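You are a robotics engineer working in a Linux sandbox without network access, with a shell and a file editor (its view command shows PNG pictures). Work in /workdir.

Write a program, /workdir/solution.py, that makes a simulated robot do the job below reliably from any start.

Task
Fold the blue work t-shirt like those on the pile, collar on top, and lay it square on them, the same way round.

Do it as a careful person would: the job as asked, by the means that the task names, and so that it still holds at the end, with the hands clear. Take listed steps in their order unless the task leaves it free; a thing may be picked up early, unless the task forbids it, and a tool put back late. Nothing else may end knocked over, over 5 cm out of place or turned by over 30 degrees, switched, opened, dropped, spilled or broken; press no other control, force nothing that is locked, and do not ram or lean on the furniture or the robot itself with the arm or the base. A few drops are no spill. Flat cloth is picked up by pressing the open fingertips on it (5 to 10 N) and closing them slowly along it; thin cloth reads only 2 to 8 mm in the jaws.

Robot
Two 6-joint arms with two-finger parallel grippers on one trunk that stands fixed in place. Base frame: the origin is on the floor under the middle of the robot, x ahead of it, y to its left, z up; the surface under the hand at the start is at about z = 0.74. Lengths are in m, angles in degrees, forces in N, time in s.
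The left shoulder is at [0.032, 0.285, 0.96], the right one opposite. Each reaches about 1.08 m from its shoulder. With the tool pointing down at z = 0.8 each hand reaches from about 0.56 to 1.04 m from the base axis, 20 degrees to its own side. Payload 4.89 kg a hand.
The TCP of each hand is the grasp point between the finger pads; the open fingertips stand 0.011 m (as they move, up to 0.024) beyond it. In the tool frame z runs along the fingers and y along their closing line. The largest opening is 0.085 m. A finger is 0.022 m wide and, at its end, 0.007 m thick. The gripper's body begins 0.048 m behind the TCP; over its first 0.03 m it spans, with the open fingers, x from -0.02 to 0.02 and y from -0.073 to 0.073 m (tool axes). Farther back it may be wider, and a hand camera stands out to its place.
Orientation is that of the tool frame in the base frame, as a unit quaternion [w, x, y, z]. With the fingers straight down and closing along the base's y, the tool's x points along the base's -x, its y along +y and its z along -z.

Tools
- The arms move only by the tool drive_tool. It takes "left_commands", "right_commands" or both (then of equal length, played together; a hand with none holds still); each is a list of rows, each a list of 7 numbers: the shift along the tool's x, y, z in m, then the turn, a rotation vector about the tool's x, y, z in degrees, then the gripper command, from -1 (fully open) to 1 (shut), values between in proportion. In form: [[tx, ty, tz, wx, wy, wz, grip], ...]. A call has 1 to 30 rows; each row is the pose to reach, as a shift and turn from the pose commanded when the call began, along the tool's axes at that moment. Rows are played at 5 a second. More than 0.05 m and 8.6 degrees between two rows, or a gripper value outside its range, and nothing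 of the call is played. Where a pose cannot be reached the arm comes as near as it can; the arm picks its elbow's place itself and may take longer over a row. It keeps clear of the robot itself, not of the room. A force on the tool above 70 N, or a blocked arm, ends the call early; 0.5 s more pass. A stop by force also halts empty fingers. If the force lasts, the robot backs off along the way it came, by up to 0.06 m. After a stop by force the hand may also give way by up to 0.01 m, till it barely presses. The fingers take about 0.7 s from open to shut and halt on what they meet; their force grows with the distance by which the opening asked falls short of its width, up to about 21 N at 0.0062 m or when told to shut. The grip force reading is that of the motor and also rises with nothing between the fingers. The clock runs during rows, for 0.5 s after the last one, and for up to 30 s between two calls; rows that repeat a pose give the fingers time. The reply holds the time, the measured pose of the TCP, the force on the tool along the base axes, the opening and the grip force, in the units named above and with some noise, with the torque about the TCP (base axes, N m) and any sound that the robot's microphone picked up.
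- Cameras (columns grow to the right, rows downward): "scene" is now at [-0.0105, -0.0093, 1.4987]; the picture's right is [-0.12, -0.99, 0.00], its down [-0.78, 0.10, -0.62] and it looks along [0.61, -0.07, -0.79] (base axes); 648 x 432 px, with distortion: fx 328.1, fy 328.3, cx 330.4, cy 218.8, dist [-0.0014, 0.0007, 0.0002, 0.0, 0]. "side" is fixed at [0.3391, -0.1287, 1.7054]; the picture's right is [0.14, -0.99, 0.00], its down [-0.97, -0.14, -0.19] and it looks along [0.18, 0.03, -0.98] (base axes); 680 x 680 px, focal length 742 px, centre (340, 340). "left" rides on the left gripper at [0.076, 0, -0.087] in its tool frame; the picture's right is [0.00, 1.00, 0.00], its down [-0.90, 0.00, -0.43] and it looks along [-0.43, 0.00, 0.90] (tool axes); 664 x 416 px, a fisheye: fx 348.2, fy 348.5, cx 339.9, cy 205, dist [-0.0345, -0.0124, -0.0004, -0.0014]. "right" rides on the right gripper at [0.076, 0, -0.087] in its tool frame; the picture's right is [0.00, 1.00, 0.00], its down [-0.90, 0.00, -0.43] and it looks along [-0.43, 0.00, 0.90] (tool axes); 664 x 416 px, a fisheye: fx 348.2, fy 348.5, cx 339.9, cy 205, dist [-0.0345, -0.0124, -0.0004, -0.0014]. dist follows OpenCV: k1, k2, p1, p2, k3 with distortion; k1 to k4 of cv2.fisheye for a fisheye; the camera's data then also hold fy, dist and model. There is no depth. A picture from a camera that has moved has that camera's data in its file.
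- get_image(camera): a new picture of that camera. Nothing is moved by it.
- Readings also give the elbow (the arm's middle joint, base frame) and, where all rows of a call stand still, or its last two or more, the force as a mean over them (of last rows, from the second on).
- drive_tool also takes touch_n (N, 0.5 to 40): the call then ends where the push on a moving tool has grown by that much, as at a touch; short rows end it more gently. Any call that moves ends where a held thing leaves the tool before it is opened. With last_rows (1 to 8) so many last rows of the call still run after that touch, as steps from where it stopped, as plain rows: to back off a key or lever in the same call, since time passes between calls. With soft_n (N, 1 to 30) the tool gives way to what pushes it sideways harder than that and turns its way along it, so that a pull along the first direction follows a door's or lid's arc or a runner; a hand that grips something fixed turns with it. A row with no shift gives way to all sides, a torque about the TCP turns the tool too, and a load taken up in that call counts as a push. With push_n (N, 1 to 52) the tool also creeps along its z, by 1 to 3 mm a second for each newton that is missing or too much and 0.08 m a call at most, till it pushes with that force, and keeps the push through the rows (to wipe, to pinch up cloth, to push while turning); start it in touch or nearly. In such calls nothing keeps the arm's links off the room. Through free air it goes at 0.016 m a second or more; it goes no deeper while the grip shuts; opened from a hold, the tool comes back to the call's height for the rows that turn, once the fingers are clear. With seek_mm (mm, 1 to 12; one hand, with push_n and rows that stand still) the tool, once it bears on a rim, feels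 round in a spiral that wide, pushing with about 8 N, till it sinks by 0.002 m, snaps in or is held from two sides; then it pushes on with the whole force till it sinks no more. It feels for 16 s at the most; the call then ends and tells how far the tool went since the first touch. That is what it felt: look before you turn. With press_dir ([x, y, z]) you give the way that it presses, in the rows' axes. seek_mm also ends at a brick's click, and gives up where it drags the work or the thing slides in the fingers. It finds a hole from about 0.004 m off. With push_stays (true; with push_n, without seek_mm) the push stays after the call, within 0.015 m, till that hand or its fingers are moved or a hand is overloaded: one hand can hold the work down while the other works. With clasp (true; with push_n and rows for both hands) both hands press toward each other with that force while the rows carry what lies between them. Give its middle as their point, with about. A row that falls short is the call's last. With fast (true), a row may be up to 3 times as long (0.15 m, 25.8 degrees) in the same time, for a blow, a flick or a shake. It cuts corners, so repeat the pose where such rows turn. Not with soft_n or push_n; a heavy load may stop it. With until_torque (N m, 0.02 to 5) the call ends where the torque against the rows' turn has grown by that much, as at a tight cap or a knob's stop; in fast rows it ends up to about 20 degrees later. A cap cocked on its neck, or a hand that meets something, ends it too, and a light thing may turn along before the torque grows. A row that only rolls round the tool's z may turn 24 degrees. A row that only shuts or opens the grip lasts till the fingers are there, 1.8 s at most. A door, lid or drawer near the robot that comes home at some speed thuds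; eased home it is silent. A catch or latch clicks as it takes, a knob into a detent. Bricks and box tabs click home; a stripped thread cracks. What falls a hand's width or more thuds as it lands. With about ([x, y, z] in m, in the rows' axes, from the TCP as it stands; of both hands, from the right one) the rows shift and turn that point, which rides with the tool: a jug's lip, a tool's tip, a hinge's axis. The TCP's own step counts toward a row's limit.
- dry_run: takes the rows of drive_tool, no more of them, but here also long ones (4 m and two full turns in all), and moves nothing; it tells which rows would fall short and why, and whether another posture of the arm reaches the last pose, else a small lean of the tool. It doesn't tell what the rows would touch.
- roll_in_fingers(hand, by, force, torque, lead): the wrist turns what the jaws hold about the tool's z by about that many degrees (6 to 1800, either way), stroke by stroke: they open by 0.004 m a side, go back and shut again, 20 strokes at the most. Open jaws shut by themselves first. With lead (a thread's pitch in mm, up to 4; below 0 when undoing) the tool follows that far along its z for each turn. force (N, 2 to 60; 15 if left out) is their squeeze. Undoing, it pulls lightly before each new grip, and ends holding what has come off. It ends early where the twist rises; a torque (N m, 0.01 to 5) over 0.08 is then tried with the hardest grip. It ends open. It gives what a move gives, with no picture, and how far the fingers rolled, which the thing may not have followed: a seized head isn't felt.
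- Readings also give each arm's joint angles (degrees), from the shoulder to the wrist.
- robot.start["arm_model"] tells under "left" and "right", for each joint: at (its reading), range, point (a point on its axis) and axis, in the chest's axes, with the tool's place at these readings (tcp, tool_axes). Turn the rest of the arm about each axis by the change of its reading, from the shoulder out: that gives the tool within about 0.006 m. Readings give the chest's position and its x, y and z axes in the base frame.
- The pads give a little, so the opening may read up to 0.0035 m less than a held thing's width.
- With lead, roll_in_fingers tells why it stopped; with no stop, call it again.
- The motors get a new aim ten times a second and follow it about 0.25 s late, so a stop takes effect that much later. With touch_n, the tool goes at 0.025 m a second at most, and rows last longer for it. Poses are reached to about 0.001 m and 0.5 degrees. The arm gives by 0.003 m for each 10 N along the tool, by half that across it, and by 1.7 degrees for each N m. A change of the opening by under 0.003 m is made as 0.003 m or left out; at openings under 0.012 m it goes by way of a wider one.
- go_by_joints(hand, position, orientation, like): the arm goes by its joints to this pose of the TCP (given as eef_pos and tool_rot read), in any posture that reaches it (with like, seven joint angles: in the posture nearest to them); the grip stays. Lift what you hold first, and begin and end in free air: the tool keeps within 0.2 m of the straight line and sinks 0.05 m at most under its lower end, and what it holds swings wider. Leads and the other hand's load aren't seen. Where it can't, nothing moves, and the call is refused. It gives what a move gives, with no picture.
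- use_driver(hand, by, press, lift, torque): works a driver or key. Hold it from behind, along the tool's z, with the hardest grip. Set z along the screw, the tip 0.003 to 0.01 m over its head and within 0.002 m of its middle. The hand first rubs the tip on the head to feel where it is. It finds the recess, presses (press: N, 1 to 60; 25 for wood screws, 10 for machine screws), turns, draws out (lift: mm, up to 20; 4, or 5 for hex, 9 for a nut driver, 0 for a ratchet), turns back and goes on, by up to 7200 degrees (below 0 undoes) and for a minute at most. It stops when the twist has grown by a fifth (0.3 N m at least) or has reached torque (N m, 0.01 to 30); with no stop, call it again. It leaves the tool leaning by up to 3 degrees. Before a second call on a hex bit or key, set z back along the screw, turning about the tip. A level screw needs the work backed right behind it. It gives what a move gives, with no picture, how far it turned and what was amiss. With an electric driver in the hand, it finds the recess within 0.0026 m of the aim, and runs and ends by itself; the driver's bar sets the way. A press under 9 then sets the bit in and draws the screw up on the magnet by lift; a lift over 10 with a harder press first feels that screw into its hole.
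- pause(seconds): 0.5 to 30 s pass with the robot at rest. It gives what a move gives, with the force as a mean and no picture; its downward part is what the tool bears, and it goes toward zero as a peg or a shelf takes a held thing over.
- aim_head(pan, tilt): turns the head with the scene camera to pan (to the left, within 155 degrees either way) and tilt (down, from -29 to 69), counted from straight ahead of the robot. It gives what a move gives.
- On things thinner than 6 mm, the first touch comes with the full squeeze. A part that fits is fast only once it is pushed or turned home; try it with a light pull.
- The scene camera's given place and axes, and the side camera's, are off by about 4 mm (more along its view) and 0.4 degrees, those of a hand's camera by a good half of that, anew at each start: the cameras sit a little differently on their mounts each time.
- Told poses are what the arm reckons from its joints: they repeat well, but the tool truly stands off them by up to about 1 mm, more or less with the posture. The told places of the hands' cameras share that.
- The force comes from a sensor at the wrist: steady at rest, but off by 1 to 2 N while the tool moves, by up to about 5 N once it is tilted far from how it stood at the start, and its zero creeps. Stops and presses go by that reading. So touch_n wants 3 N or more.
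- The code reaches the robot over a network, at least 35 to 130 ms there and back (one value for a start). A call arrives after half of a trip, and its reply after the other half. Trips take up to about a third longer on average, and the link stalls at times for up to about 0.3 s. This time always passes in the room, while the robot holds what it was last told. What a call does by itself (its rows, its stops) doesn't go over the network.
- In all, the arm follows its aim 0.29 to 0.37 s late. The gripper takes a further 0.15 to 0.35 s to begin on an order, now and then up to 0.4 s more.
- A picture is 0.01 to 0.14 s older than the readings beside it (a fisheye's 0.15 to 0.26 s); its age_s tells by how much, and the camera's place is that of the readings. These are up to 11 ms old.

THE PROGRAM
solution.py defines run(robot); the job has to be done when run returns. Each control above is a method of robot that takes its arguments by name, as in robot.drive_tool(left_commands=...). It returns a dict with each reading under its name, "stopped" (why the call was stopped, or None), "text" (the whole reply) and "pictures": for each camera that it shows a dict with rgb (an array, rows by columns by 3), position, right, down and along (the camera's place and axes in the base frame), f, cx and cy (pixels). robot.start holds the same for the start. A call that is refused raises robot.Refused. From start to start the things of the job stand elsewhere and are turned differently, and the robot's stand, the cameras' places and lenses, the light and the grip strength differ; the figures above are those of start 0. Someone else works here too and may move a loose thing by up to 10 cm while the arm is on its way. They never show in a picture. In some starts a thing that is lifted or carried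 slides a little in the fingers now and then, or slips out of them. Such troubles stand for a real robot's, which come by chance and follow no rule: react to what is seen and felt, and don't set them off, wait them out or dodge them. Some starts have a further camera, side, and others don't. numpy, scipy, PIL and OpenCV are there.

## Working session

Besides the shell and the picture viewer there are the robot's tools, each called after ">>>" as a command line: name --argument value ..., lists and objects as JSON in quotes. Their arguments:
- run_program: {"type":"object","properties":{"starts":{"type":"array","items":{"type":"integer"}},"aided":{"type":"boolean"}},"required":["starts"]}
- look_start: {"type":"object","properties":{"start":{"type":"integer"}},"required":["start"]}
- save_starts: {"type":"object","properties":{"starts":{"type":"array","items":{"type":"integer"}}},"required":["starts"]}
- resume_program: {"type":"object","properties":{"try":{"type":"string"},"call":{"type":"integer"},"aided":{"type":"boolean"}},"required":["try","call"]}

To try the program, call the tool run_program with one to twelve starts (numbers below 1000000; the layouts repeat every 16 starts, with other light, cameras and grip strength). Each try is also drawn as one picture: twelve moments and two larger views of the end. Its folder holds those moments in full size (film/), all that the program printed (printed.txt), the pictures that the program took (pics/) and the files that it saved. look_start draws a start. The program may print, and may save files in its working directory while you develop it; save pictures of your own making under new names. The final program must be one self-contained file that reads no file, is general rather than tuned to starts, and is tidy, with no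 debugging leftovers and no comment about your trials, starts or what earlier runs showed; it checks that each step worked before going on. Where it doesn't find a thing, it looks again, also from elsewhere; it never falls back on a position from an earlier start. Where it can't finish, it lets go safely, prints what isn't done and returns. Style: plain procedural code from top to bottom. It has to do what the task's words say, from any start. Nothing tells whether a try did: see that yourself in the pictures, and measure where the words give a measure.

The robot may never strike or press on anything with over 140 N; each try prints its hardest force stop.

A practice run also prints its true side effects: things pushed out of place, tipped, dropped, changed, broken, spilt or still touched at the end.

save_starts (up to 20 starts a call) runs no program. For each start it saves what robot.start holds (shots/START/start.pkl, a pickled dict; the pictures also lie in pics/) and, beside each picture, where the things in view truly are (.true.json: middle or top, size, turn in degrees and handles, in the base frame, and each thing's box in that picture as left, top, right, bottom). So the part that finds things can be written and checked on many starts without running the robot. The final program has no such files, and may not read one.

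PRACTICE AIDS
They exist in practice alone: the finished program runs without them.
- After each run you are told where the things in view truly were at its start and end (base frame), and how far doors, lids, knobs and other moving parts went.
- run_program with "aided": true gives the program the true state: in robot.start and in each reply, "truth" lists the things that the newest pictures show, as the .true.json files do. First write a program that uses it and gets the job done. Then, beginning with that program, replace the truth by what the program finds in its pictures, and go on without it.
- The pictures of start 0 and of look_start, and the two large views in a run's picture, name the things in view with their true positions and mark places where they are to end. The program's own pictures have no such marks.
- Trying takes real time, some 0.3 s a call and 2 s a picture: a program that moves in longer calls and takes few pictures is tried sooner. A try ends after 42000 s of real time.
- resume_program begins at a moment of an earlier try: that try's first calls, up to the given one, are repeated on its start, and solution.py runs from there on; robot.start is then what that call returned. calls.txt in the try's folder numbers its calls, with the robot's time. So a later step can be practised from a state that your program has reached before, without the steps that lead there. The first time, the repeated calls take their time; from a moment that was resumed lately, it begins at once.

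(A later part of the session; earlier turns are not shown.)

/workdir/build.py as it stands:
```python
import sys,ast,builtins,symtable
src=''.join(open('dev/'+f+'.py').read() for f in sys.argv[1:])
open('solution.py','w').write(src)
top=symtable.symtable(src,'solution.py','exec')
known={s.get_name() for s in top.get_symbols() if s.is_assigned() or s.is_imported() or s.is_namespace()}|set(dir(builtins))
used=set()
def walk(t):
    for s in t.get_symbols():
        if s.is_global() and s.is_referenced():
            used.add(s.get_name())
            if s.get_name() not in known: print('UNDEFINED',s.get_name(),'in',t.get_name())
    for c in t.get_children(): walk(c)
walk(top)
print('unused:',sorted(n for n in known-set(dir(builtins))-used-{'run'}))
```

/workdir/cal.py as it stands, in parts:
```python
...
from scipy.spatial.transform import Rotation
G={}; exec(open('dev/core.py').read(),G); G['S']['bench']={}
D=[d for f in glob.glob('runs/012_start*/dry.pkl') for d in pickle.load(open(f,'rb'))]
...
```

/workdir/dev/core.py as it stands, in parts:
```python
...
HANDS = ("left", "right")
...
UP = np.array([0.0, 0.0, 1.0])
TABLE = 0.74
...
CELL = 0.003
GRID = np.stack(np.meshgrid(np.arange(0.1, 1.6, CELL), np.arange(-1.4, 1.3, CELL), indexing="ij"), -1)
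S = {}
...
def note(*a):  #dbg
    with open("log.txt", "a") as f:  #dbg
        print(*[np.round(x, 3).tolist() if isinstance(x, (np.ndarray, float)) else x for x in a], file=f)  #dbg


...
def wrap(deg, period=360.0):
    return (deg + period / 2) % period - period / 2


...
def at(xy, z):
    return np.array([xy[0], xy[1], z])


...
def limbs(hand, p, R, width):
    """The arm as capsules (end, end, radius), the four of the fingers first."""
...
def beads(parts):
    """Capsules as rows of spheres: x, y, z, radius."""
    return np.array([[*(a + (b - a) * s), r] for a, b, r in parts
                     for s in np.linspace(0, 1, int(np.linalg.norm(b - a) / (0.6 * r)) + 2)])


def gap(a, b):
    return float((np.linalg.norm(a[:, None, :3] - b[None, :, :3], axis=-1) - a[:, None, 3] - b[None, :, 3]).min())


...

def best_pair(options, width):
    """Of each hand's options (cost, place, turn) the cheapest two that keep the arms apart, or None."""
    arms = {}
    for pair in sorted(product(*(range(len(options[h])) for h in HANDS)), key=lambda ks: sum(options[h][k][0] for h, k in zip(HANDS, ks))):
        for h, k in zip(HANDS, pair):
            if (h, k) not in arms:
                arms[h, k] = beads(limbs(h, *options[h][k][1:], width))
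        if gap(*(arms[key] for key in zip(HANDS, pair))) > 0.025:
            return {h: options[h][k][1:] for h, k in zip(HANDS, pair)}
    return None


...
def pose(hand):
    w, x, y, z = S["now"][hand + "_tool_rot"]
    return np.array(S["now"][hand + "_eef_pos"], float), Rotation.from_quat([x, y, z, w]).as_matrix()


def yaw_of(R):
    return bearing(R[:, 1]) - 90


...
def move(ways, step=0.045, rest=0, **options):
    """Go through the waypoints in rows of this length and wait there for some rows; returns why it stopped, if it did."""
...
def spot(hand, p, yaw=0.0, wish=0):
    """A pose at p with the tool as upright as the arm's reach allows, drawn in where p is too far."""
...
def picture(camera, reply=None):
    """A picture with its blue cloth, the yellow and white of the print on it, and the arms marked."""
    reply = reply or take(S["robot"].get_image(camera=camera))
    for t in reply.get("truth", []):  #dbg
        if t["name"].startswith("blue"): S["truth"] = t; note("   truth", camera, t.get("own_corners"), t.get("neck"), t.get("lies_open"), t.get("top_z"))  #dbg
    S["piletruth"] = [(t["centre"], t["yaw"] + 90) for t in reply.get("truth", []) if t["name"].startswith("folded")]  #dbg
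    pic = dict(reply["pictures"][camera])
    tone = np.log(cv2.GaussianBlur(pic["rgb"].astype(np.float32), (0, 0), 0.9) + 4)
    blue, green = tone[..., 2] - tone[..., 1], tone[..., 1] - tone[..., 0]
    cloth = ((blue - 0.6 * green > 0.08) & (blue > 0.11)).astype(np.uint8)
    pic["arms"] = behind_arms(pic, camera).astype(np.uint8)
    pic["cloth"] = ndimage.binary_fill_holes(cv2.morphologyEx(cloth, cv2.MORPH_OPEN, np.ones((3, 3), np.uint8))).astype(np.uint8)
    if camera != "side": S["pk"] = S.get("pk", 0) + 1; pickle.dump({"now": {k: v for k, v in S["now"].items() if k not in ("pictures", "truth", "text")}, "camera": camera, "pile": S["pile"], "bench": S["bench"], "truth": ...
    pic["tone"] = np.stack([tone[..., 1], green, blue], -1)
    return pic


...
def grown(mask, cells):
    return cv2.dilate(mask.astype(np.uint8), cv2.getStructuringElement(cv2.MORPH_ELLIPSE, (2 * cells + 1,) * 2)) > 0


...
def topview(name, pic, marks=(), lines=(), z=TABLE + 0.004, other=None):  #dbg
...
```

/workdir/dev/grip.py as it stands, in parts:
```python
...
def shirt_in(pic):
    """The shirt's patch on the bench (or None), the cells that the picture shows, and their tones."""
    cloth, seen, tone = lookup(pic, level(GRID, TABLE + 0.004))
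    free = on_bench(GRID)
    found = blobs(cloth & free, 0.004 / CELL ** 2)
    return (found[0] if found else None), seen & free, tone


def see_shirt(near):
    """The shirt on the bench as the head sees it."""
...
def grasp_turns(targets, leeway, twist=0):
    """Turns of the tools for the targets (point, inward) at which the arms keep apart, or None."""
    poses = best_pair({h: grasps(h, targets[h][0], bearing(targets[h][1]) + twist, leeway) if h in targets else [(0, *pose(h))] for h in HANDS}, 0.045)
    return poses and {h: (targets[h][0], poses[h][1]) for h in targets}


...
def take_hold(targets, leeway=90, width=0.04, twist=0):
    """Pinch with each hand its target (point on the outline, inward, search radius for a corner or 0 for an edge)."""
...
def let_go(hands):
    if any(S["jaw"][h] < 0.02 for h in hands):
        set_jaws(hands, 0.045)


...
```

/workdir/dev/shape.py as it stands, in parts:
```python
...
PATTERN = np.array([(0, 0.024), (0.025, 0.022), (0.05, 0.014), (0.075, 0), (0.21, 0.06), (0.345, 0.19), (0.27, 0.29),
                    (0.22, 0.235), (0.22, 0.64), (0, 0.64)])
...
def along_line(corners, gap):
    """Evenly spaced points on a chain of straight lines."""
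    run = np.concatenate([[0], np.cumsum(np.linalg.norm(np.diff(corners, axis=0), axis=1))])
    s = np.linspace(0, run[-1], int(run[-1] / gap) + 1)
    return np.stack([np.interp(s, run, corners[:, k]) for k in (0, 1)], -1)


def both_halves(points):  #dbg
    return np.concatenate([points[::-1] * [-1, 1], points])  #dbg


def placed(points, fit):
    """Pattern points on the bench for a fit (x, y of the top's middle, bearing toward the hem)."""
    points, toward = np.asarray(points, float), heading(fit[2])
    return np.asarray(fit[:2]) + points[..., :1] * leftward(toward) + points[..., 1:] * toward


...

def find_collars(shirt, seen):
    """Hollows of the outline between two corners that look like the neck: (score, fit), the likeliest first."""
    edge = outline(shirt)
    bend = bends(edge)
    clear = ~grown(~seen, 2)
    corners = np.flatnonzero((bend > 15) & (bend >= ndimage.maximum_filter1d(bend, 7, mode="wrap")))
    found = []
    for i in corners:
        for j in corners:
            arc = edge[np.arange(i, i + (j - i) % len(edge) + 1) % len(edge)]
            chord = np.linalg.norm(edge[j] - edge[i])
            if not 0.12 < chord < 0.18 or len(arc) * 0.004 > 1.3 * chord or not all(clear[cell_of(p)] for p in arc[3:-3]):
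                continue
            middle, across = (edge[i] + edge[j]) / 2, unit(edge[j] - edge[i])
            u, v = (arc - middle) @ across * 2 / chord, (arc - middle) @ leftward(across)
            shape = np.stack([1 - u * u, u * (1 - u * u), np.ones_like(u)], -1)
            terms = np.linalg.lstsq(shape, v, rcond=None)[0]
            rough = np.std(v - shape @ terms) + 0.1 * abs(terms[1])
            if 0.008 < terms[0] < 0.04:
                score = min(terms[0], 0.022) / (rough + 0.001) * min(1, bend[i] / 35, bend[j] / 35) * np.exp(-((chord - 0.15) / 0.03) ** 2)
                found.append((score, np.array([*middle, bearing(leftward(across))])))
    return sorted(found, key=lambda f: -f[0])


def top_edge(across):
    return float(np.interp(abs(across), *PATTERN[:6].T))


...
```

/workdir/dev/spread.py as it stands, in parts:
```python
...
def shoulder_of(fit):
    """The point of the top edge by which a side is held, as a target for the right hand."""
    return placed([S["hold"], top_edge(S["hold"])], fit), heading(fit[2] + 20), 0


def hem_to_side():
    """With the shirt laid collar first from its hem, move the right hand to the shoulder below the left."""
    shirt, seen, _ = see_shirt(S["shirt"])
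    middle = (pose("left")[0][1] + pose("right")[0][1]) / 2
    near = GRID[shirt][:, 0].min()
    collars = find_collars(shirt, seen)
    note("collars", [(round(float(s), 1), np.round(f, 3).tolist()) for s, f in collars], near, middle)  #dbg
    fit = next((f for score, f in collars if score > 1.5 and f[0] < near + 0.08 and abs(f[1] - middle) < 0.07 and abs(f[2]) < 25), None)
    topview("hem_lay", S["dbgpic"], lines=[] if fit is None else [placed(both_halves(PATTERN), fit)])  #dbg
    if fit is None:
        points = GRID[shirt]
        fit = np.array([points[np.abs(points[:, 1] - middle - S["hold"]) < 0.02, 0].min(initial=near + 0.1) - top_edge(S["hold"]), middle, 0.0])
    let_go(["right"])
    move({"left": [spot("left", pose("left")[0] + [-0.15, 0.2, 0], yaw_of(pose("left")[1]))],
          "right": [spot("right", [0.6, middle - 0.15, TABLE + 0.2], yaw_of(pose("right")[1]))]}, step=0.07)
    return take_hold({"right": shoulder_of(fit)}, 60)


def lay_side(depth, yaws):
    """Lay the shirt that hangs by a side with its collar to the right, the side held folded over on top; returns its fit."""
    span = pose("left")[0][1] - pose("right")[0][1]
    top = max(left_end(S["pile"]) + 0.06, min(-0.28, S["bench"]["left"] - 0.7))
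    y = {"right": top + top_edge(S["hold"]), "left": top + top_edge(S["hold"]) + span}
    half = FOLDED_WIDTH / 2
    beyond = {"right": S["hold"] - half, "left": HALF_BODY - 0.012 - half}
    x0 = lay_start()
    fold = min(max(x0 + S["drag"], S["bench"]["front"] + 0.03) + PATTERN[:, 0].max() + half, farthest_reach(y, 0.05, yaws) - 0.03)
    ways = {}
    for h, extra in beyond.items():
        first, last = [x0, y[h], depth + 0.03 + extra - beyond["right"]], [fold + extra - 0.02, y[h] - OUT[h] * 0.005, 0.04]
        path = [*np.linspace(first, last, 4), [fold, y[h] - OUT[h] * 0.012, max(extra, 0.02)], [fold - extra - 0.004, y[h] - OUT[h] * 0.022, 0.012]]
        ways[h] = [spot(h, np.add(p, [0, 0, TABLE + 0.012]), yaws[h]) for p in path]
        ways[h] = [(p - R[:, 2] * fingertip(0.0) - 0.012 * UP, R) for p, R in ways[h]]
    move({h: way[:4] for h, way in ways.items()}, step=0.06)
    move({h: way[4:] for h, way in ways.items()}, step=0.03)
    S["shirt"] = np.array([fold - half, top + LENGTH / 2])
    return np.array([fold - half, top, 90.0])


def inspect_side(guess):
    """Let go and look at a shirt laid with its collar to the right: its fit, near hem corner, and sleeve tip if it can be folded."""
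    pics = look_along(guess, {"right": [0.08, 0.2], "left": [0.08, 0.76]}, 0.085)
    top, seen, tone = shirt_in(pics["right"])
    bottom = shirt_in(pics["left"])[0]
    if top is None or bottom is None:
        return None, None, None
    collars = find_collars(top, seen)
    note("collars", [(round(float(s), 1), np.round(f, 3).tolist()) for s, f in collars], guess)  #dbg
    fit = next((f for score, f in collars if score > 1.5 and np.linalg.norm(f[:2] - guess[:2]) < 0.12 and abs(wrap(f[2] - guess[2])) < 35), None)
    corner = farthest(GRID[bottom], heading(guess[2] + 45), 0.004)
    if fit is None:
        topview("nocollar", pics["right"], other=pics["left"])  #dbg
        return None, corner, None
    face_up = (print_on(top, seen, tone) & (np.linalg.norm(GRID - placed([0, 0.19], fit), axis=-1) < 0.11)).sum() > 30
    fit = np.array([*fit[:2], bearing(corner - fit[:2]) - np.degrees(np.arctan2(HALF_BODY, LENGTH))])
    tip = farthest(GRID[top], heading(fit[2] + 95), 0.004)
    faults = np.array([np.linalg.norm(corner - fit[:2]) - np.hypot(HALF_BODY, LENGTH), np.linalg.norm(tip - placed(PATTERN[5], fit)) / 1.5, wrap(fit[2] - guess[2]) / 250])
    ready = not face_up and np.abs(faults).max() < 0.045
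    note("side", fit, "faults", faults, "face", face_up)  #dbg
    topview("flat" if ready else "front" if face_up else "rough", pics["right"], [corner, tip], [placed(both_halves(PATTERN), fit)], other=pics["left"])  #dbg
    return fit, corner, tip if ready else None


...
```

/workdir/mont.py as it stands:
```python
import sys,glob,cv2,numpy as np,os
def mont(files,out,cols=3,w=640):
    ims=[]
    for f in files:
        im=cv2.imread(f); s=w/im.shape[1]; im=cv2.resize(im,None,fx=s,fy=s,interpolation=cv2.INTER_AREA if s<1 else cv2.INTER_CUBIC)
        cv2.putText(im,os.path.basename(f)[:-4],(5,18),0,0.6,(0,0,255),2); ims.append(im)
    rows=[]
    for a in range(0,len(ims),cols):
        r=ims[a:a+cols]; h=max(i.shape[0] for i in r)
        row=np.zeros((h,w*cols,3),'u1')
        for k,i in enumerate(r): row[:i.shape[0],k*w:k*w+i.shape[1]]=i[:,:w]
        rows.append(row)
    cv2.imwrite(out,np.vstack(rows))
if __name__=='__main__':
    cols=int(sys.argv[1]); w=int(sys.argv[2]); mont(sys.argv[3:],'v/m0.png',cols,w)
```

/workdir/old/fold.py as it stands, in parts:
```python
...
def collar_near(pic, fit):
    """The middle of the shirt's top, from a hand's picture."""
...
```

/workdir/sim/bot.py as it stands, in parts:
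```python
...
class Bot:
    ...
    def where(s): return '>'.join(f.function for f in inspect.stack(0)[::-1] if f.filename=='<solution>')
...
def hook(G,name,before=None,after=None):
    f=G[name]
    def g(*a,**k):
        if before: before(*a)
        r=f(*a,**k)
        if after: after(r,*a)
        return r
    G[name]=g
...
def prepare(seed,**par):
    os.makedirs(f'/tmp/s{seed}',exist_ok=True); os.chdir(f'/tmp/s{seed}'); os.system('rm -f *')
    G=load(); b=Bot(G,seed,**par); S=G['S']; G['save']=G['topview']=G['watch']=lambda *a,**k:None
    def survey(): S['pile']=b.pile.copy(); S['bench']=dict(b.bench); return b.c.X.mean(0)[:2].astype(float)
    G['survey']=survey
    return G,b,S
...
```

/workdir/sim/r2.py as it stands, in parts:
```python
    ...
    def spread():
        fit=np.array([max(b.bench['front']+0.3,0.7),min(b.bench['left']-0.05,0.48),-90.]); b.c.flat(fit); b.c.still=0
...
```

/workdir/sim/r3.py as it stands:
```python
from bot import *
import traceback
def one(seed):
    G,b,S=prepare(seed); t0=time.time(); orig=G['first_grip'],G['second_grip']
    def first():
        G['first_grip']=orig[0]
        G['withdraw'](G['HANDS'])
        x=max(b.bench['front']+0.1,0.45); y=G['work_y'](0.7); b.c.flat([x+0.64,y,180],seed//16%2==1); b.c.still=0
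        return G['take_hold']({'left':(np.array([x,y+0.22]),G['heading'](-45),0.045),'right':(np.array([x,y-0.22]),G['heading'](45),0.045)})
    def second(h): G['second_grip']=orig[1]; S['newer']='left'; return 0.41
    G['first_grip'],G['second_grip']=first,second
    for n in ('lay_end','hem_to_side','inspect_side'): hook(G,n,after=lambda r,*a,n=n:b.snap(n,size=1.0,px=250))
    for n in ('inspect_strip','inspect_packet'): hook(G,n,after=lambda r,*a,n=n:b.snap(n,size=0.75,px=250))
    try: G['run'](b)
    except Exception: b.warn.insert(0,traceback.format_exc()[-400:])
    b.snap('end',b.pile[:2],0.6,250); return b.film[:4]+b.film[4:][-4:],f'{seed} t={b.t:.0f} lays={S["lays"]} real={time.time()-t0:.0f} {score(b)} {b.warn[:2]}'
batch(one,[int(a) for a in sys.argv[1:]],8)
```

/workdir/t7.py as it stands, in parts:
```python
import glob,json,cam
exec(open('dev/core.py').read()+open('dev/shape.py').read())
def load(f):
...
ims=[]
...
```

```bash
cd /workdir; python3 - <<'E'
p='sim/bot.py'; s=open(p).read()
s=s.replace("G['save']=G['topview']=G['watch']=lambda *a,**k:None","G['watch']=lambda *a,**k:None")
s=s.replace("    for t in reply","    for t in reply")
open(p,'w').write(s)
p='dev/spread.py'; s=open(p).read()
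a=s.index('def hem_to_side'); b=s.index('def lay_side')
s=s[:a]+'''def collar_near(shirt, seen, guess):
    """The fit of the collar that agrees with a guess, or None."""
    collars = [] if shirt is None else find_collars(shirt, seen)
    note("collars", [(round(float(s), 1), np.round(f, 3).tolist()) for s, f in collars], guess)  #dbg
    return next((f for score, f in collars if score > 1.5 and np.linalg.norm(f[:2] - guess[:2]) < 0.12 and abs(wrap(f[2] - guess[2])) < 40), None)


def hem_to_side():
    """With the shirt laid collar first from its hem, move the right hand to the shoulder below the left."""
    shirt, seen, _ = see_shirt(S["shirt"])
    guess = np.array([GRID[shirt][:, 0].min(), (pose("left")[0][1] + pose("right")[0][1]) / 2, 0.0])
    topview("hem_lay", S["dbgpic"])  #dbg
    let_go(["right"])
    move({"left": [spot("left", pose("left")[0] + [-0.2, 0.12, 0], yaw_of(pose("left")[1]))],
          "right": [spot("right", at(placed([0, 0.03], guess), TABLE + 0.22), 0)]}, step=0.06, rest=1)
    pic = picture("right")
    shirt, seen, _ = shirt_in(pic)
    fit = collar_near(shirt, seen, guess)
    topview("collar", pic, lines=[] if fit is None else [placed(both_halves(PATTERN), fit)])  #dbg
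    return take_hold({"right": shoulder_of(guess if fit is None else fit)}, 60)


'''+s[b:]
s=s.replace('''    collars = find_collars(top, seen)
    note("collars", [(round(float(s), 1), np.round(f, 3).tolist()) for s, f in collars], guess)  #dbg
    fit = next((f for score, f in collars if score > 1.5 and np.linalg.norm(f[:2] - guess[:2]) < 0.12 and abs(wrap(f[2] - guess[2])) < 35), None)
''','''    fit = collar_near(top, seen, guess)
''')
open(p,'w').write(s)
p='sim/r3.py'; s=open(p).read()
s=s.replace("    G['first_grip'],G['second_grip']=first,second\n","    G['first_grip'],G['second_grip']=first,second; hook(G,'spread_out',before=lambda:S.update(rounds=3))\n")
open(p,'w').write(s)
E
python3 build.py core shape survey grip spread fold; cd sim; export OMP_NUM_THREADS=1 OPENBLAS_NUM_THREADS=1; timeout 560 python3 r3.py 0 1 2>&1 | cut -c1-400; cd ..; python3 mont.py 3 660 /tmp/s0/d00[1-3]*.png /tmp/s1/d00[1-3]*.png
```

```text
unused: ['clearance', 'side_line']
/workdir/sim/bot.py:165: RuntimeWarning: invalid value encountered in scalar divide
  return f"far {100*(u.max()-.186):+.1f} near {100*(-u.min()-.186):+.1f} left {100*(v.max()-.143):+.1f} right {100*(-v.min()-.143):+.1f} neck {100*(n@[-np.sin(a),np.cos(a)]):+.1f} fill {m.sum()/np.prod(box[1]):.2f} front {(o[...,3]<0).sum()/m.sum():.2f} top {100*(c.X[:,2].max()-0.779):.1f}"
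the shirt could not be spread out
the shirt could not be spread out
0 t=96 lays=3 real=20 far +13.8 near -6.9 left +80.6 right -43.5 neck +84.8 fill nan front nan top 4.2 []
1 t=79 lays=3 real=16 far +52.5 near -28.3 left +69.6 right -27.9 neck +18.7 fill 0.55 front 1.00 top -2.7 ['clearance 0.001 [0.71 0.62 1.02] [0.45 0.41 0.91] run>spread_out>hem_to_side>take_hold>hover>move>play', 'clearance -0.005 [0.71 0.62 1.02] [0.46 0.48 0.88] run>spread_out>hem_to_side>take_hold>hover>move>play']
```

View /workdir/v/m0.png

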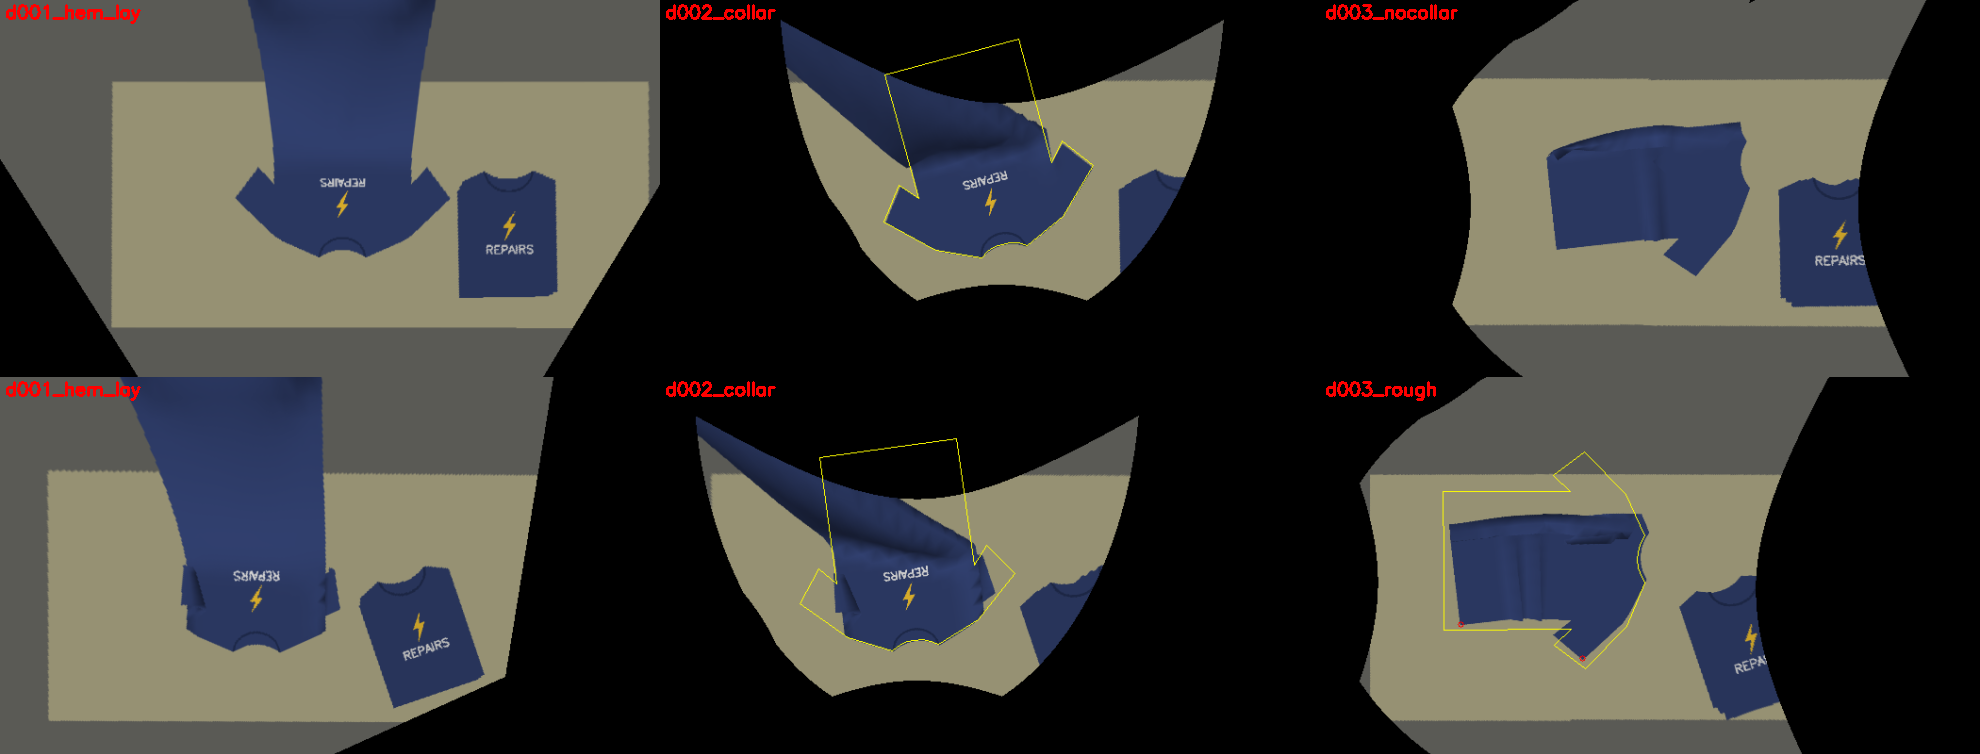

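```bash
cd /workdir; cat mont.py; grep collars /tmp/s[01]/log.txt
```

```text
import sys,glob,cv2,numpy as np,os
def mont(files,out,cols=3,w=640):
    ims=[]
    for f in files:
        im=cv2.imread(f); s=w/im.shape[1]; im=cv2.resize(im,None,fx=s,fy=s,interpolation=cv2.INTER_AREA if s<1 else cv2.INTER_CUBIC)
        cv2.putText(im,os.path.basename(f)[:-4],(5,18),0,0.6,(0,0,255),2); ims.append(im)
    rows=[]
    for a in range(0,len(ims),cols):
        r=ims[a:a+cols]; h=max(i.shape[0] for i in r)
        row=np.zeros((h,w*cols,3),'u1')
        for k,i in enumerate(r): row[:i.shape[0],k*w:k*w+i.shape[1]]=i[:,:w]
        rows.append(row)
    cv2.imwrite(out,np.vstack(rows))
if __name__=='__main__':
    cols=int(sys.argv[1]); w=int(sys.argv[2]); mont(sys.argv[3:],'v/m0.png',cols,w)
/tmp/s0/log.txt:collars [(13.4, [0.498, -0.007, 15.104])] [0.484, 0.0, 0.0]
/tmp/s0/log.txt:collars [] [0.725, -0.28, 90.0]
/tmp/s1/log.txt:collars [(12.2, [0.438, 0.275, 7.955])] [0.424, 0.271, 0.0]
/tmp/s1/log.txt:collars [(5.2, [0.717, 0.055, 92.186])] [0.725, 0.015, 90.0]
/tmp/s1/log.txt:collars [] [0.725, 0.015, 90.0]
```

```bash
cd /workdir; ls runs/013_start2 | head -50; ls runs/013_start2/pics | head; grep -n "pic \|collars" runs/013_start2/log.txt | head -60; cat holds.py | head -30
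```

```text
calls.txt
d001_tip.png
d002_blunt.png
d003_rough.png
d004_rough.png
d005_nocollar.png
d006_blunt.png
d007_head_trouble.png
d008_side_trouble.png
film
film.png
log.txt
p001_scene.pkl
p002_left.pkl
p003_right.pkl
p004_scene.pkl
p005_scene.pkl
p006_right.pkl
p007_scene.pkl
p008_left.pkl
p009_left.pkl
p010_scene.pkl
p011_scene.pkl
p012_right.pkl
p013_scene.pkl
p014_scene.pkl
p015_left.pkl
p016_scene.pkl
p017_scene.pkl
p018_right.pkl
p019_scene.pkl
p020_left.pkl
p021_right.pkl
p022_left.pkl
p023_right.pkl
p024_scene.pkl
p025_left.pkl
p026_right.pkl
p027_left.pkl
p028_right.pkl
p029_scene.pkl
p030_left.pkl
p031_right.pkl
p032_scene.pkl
p033_left.pkl
p034_left.pkl
p035_scene.pkl
p036_scene.pkl
p037_right.pkl
p038_scene.pkl
000_left.json
000_left.png
000_right.json
000_right.png
000_scene.json
000_scene.png
000_side.json
000_side.png
003_scene.json
003_scene.png
3:   pic 1 scene
5:   pic 2 left
7:   pic 3 right
10:   pic 4 scene
12:   pic 5 scene
14:   pic 6 right
20:   pic 7 scene
23:   pic 8 left
27:   pic 9 left
34:   pic 10 scene
38:   pic 11 scene
41:   pic 12 right
50:   pic 13 scene
54:   pic 14 scene
59:   pic 15 left
68:   pic 16 scene
72:   pic 17 scene
77:   pic 18 right
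86:   pic 19 scene
93:   pic 20 left
95:   pic 21 right
96:collars [(2.7, [0.668, 0.335, -86.124]), (1.5, [0.679, 0.33, -90.841])] [0.695, 0.393, -90.0]
100:   pic 22 left
102:   pic 23 right
112:   pic 24 scene
118:   pic 25 left
120:   pic 26 right
121:collars [(3.7, [0.711, 0.444, -90.829])] [0.695, 0.419, -90.0]
125:   pic 27 left
127:   pic 28 right
137:   pic 29 scene
143:   pic 30 left
145:   pic 31 right
146:collars [] [0.695, 0.432, -90.0]
149:   pic 32 scene
152:   pic 33 left
156:   pic 34 left
162:   pic 35 scene
166:   pic 36 scene
169:   pic 37 right
178:   pic 38 scene
182:   pic 39 scene
187:   pic 40 right
193:   pic 41 scene
import glob,re,sys,numpy as np
run=sys.argv[1]
for k in sys.argv[2:]:
    L=open(f'runs/{run}_start{k}/log.txt').read().split('\n'); hands=None; c=None; out=[]
    for i,l in enumerate(L):
        if l.startswith('t='):
            m=re.findall(r'[lr] \[([^\]]*)\]',l); t=l.split()[0]
            if len(m)==2: hands=[np.array(x.split(),float) for x in m]
        if 'truth' in l and '[[' in l:
            m=re.search(r'(\[\[.*\]\]) (\[[^\]]*\])',l)
            if m: c=np.array(eval(m.group(1))+[eval(m.group(2))])
        if l.startswith('hanging'):
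            names=['H1','H2','Sa','Sb','N']; d=[np.linalg.norm(c-h,axis=1) for h in hands]; w=l.split()
            out.append(t[2:]+' '+'/'.join(f'{names[x.argmin()]}{x.min()*100:.0f}' if x.min()<0.3 else '-' for x in d)+f' d{w[1]} p{w[2]} s{w[3]}')
    print(k,' | '.join(out))
```

```bash
cd /workdir; python3 - <<'E'
p='dev/shape.py'; s=open(p).read()
a=s.index('def find_collars'); b=s.index('def top_edge')
s=s[:a]+'''def match_collar(shirt, seen, guess, across):
    """The fit, near a guess, at which this stretch of the top edge lies on the outline, and how far it is off."""
    edge = (shirt ^ grown(shirt, 1)) & ~grown(~seen, 1)
    depth = (ndimage.distance_transform_edt(~edge) * np.where(shirt, 1, -1) - 0.5) * CELL
    line = along_line(np.concatenate([PATTERN[5:0:-1] * [-1, 1], PATTERN[:6]]), 0.008)
    line = line[(line[:, 0] > across[0]) & (line[:, 0] < across[1])]
    points, wanted = np.concatenate([line, line + [0, 0.012]]), np.repeat([0, 0.011], len(line))
    best = np.array(guess, float)
    for reach, step, turn in ((0.11, 0.005, 4.0), (0.006, 0.001, 0.5)):
        shifts = np.stack(np.meshgrid(*[np.arange(-reach, reach + 1e-6, step)] * 2), -1).reshape(-1, 2)
        found = []
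        for angle in best[2] + turn * np.arange(-8, 9):
            cells = (placed(points, [*best[:2], angle]) + shifts[:, None] - GRID[0, 0]) / CELL
            miss = np.minimum(np.abs(ndimage.map_coordinates(depth, cells.transpose(2, 0, 1), order=1, cval=-1) - wanted), 0.01).mean(1)
            found.append((miss.min(), *(best[:2] + shifts[miss.argmin()]), angle))
        error, *best = min(found)
    return np.array(best), error


'''+s[b:]
open(p,'w').write(s)
E
cat > real.py <<'E'
"""load real pictures of a try for offline checks"""
import pickle,glob,json,cv2,numpy as np,os
def load():
    G={}; exec(''.join(open('/workdir/dev/'+f+'.py').read() for f in 'core shape survey grip spread fold'.split()),G); G['note']=lambda *a:None; return G
def pic(G,run,n):
    f=glob.glob(f'{run}/p{n:03d}_*.pkl')[0]; d=pickle.load(open(f,'rb')); S=G['S']; S.update(now=d['now'],pile=d['pile'],bench=d['bench'],jaw={})
    cam=d['camera']; js=sorted(glob.glob(f'{run}/pics/*_{cam}.json')); js=[j for j in js if 'true' not in j]
    k=sum(1 for g in glob.glob(f'{run}/p*_{cam}.pkl') if os.path.basename(g)<os.path.basename(f)); j=js[k]
    c=json.load(open(j)); c['rgb']=cv2.imread(j[:-4]+'png')[...,::-1].copy()
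    assert np.allclose(c['position'],d['pos'],atol=2e-3),(j,c['position'],d['pos'])
    os.makedirs('/tmp/junk',exist_ok=True); w=os.getcwd(); os.chdir('/tmp/junk')
    for a in('position','right','down','along'): c[a]=np.array(c[a])
    p=G['picture'](cam,{'pictures':{cam:c}}); os.chdir(w); return p,d
E
cat > t1.py <<'E'
from real import *
import re,time
G=load(); ims=[]
G['save']=lambda name,im:ims.append((name,im))
for run in sorted(glob.glob('runs/013_start*')):
    L=open(run+'/log.txt').read().split('\n'); last=None
    for l in L:
        m=re.match(r'\s+pic (\d+) left',l)
        if m: last=int(m.group(1))
        if l.startswith('collars'):
            guess=np.array(eval(l[l.rindex('['):])); p,d=pic(G,run,last); shirt,seen,_=G['shirt_in'](p)
            if shirt is None: continue
            t=time.time(); fit,err=G['match_collar'](shirt,seen,guess,(-0.17,0.11)); dt=time.time()-t
            nk=d['truth']['neck']; e=np.linalg.norm(G['placed']([0,0.024],fit)-nk[:2])
            G['topview'](f'{run[14:]} e{err*1000:.1f} d{e*1000:.0f}',p,lines=[G['placed'](G['both_halves'](G['PATTERN']),fit)])
            print(run,last,round(err*1000,1),round(e*1000),round(dt,2),l[:40])
out=[]
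for n,im in ims:
    im=cv2.resize(np.ascontiguousarray(im[80:360,60:340]),(240,240)); im=np.clip(im*1.3,0,255).astype('u1'); cv2.putText(im,n,(3,16),0,0.55,(0,0,255),2); out.append(im)
while len(out)%8: out.append(out[0]*0)
cv2.imwrite('v/m0.png',np.vstack([np.hstack(out[i:i+8]) for i in range(0,len(out),8)]))
E
python3 t1.py
```

```text
runs/013_start0 20 4.3 43 0.1 collars [(1.1, [0.682, 0.286, -91.967]),
runs/013_start1 20 8.0 100 0.1 collars [] [0.695, 0.597, -90.0]
runs/013_start11 20 4.9 180 0.1 collars [(1.9, [0.668, 0.285, -80.073])]
runs/013_start13 20 4.2 5 0.1 collars [(4.2, [0.67, 0.34, -76.933]), (
runs/013_start13 25 3.0 9 0.1 collars [(9.0, [0.712, 0.483, -89.728])]
runs/013_start13 30 2.6 17 0.1 collars [(6.4, [0.714, 0.51, -87.445])] 
runs/013_start14 20 4.2 60 0.1 collars [(1.4, [0.524, 0.162, -71.141])]
runs/013_start14 35 6.9 65 0.1 collars [] [0.701, 0.33, -90.0]
runs/013_start2 20 3.5 33 0.1 collars [(2.7, [0.668, 0.335, -86.124]),
runs/013_start2 25 2.7 7 0.1 collars [(3.7, [0.711, 0.444, -90.829])]
runs/013_start2 30 3.0 11 0.1 collars [] [0.695, 0.432, -90.0]
runs/013_start3 20 6.1 103 0.1 collars [] [0.848, 0.466, -90.0]
runs/013_start5 20 4.0 20 0.1 collars [(1.6, [0.622, 0.359, -82.777]),
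runs/013_start6 23 5.6 156 0.1 collars [] [0.695, 0.543, -90.0]
runs/013_start6 38 5.9 83 0.1 collars [] [0.695, 0.571, -90.0]
runs/013_start7 23 6.5 138 0.1 collars [] [0.695, 0.318, -90.0]
runs/013_start9 20 4.2 250 0.1 collars [] [0.695, 0.33, -90.0]
```

View /workdir/v/m0.png

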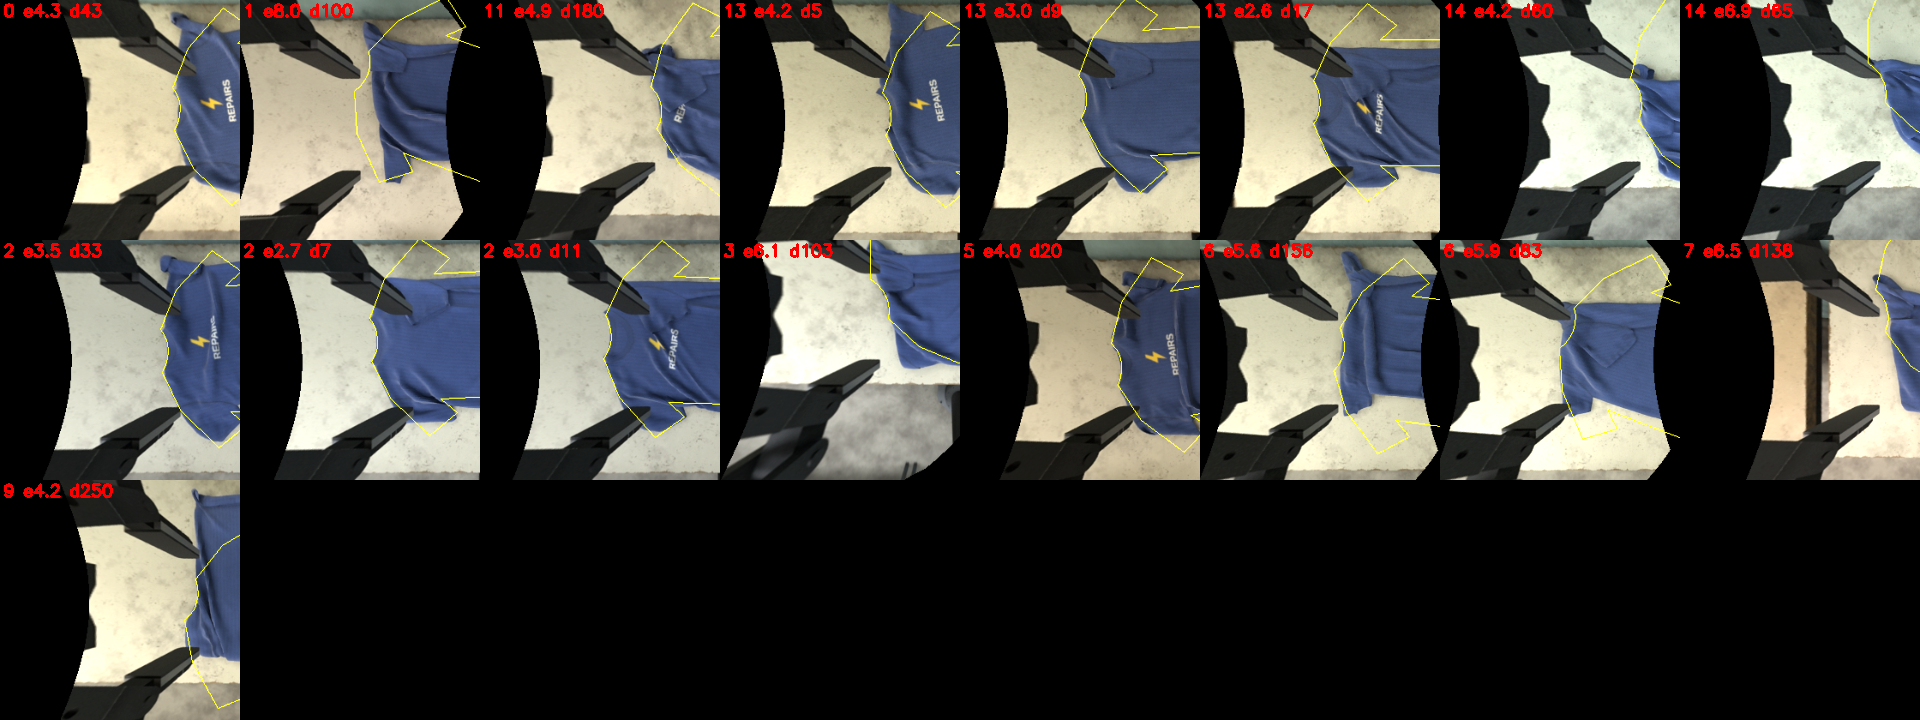

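```bash
cd /workdir; python3 - <<'E'
p='dev/core.py'; s=open(p).read()
s=s.replace('''def best_pair(options, width):
    """Of each hand's options (cost, place, turn) the cheapest two that keep the arms apart, or None."""''','''def best_pair(options, width, rising=()):
    """Of each hand's options (cost, place, turn) the cheapest two that keep the arms apart, also with some hands raised, or None."""''')
s=s.replace('''                arms[h, k] = beads(limbs(h, *options[h][k][1:], width))
        if gap(*(arms[key] for key in zip(HANDS, pair))) > 0.025:''','''                _, p, R = options[h][k]
                arms[h, k] = [beads(limbs(h, p + UP * up * (h in rising), R, width)) for up in (0.0, 0.09)]
        if all(gap(*both) > 0.02 for both in zip(*(arms[key] for key in zip(HANDS, pair)))):''')
open(p,'w').write(s)
p='dev/grip.py'; s=open(p).read()
s=s.replace("else [(0, *pose(h))] for h in HANDS}, 0.045)","else [(0, *pose(h))] for h in HANDS}, 0.045, targets)")
open(p,'w').write(s)
p='dev/spread.py'; s=open(p).read()
a=s.index('def collar_near'); b=s.index('def hem_to_side')
s=s[:a]+'''def collar_near(shirt, seen, guess, across):
    """The fit of a collar that lies open near a guess, or None."""
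    fit, error = (None, 1) if shirt is None else match_collar(shirt, seen, guess, across)
    note("collar", fit, "error", error * 1000, "guess", guess)  #dbg
    return fit if error < 0.0042 else None


'''+s[b:]
s=s.replace("collar_near(shirt, seen, guess)\n","collar_near(shirt, seen, guess, (-0.14, 0.14))\n").replace("collar_near(top, seen, guess)","collar_near(top, seen, guess, (-0.1, 0.17))")
s=s.replace('{"right": [0.08, 0.2], "left": [0.08, 0.76]}','{"right": [0.08, 0.19], "left": [0.08, 0.76]}')
open(p,'w').write(s)
E
python3 build.py core shape survey grip spread fold; cd sim; export OMP_NUM_THREADS=1 OPENBLAS_NUM_THREADS=1; timeout 560 python3 r3.py 0 1 2 5 6 13 2>&1 | cut -c1-500; grep -h "collar \|^side\|TROUBLE" /tmp/s{0,1,2,5,6,13}/log.txt
```

```text
unused: ['clearance', 'side_line']
/workdir/sim/bot.py:165: RuntimeWarning: invalid value encountered in scalar divide
  return f"far {100*(u.max()-.186):+.1f} near {100*(-u.min()-.186):+.1f} left {100*(v.max()-.143):+.1f} right {100*(-v.min()-.143):+.1f} neck {100*(n@[-np.sin(a),np.cos(a)]):+.1f} fill {m.sum()/np.prod(box[1]):.2f} front {(o[...,3]<0).sum()/m.sum():.2f} top {100*(c.X[:,2].max()-0.779):.1f}"
/workdir/sim/bot.py:165: RuntimeWarning: invalid value encountered in scalar divide
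  return f"far {100*(u.max()-.186):+.1f} near {100*(-u.min()-.186):+.1f} left {100*(v.max()-.143):+.1f} right {100*(-v.min()-.143):+.1f} neck {100*(n@[-np.sin(a),np.cos(a)]):+.1f} fill {m.sum()/np.prod(box[1]):.2f} front {(o[...,3]<0).sum()/m.sum():.2f} top {100*(c.X[:,2].max()-0.779):.1f}"
the chest was not folded
the shirt could not be spread out
the shirt could not be spread out
the shirt was not laid on the pile
a place is out of reach
the shirt was not laid on the pile
0 t=75 lays=2 real=16 far +3.0 near -14.9 left +74.4 right -38.7 neck +27.1 fill 0.69 front 0.31 top 4.9 []
1 t=118 lays=2 real=30 far -15.8 near +42.1 left +5.4 right -4.1 neck -3.3 fill 0.70 front 0.99 top -69.4 []
2 t=86 lays=3 real=14 far +6.3 near -12.9 left +44.5 right -15.9 neck +34.2 fill 0.69 front 1.00 top 8.8 []
5 t=104 lays=2 real=20 far -0.6 near +6.9 left +80.7 right -74.1 neck +91.7 fill nan front nan top 5.7 []
6 t=87 lays=3 real=17 far +22.8 near -13.1 left +67.3 right -45.0 neck +66.9 fill 0.96 front 0.34 top 1.2 []
13 t=104 lays=2 real=23 far +14.2 near -19.2 left +70.1 right -64.0 neck +76.3 fill nan front nan top 6.4 []
collar [0.495, -0.007, 15.0] error 0.736 guess [0.484, 0.0, 0.0]
collar [0.742, -0.27, 90.0] error 2.584 guess [0.725, -0.28, 90.0]
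side [0.742, -0.27, 91.525] faults [-0.015, 0.008, 0.006] face False
TROUBLE the chest was not folded
collar [0.435, 0.272, 8.0] error 0.76 guess [0.424, 0.271, 0.0]
collar [0.738, 0.048, 89.0] error 1.453 guess [0.725, 0.015, 90.0]
side [0.738, 0.048, 91.225] faults [-0.031, 0.013, 0.005] face False
TROUBLE a place is out of reach
collar [0.477, 0.012, 28.0] error 4.185 guess [0.481, 0.017, 0.0]
TROUBLE the shirt could not be spread out
collar [0.44, -0.004, 17.5] error 0.733 guess [0.433, 0.0, 0.0]
collar [0.738, -0.224, 86.0] error 1.624 guess [0.725, -0.26, 90.0]
side [0.738, -0.224, 91.554] faults [-0.045, 0.027, 0.006] face False
TROUBLE the shirt was not laid on the pile
collar [0.656, 0.197, 22.0] error 4.351 guess [0.658, 0.203, 0.0]
collar [0.585, 0.142, -21.0] error 5.677 guess [0.538, 0.136, 0.0]
TROUBLE the shirt could not be spread out
collar [0.471, 0.055, 24.0] error 0.981 guess [0.469, 0.069, 0.0]
collar [0.743, -0.161, 86.0] error 1.889 guess [0.725, -0.191, 90.0]
side [0.743, -0.161, 90.593] faults [-0.032, 0.022, 0.002] face False
TROUBLE the shirt was not laid on the pile
```

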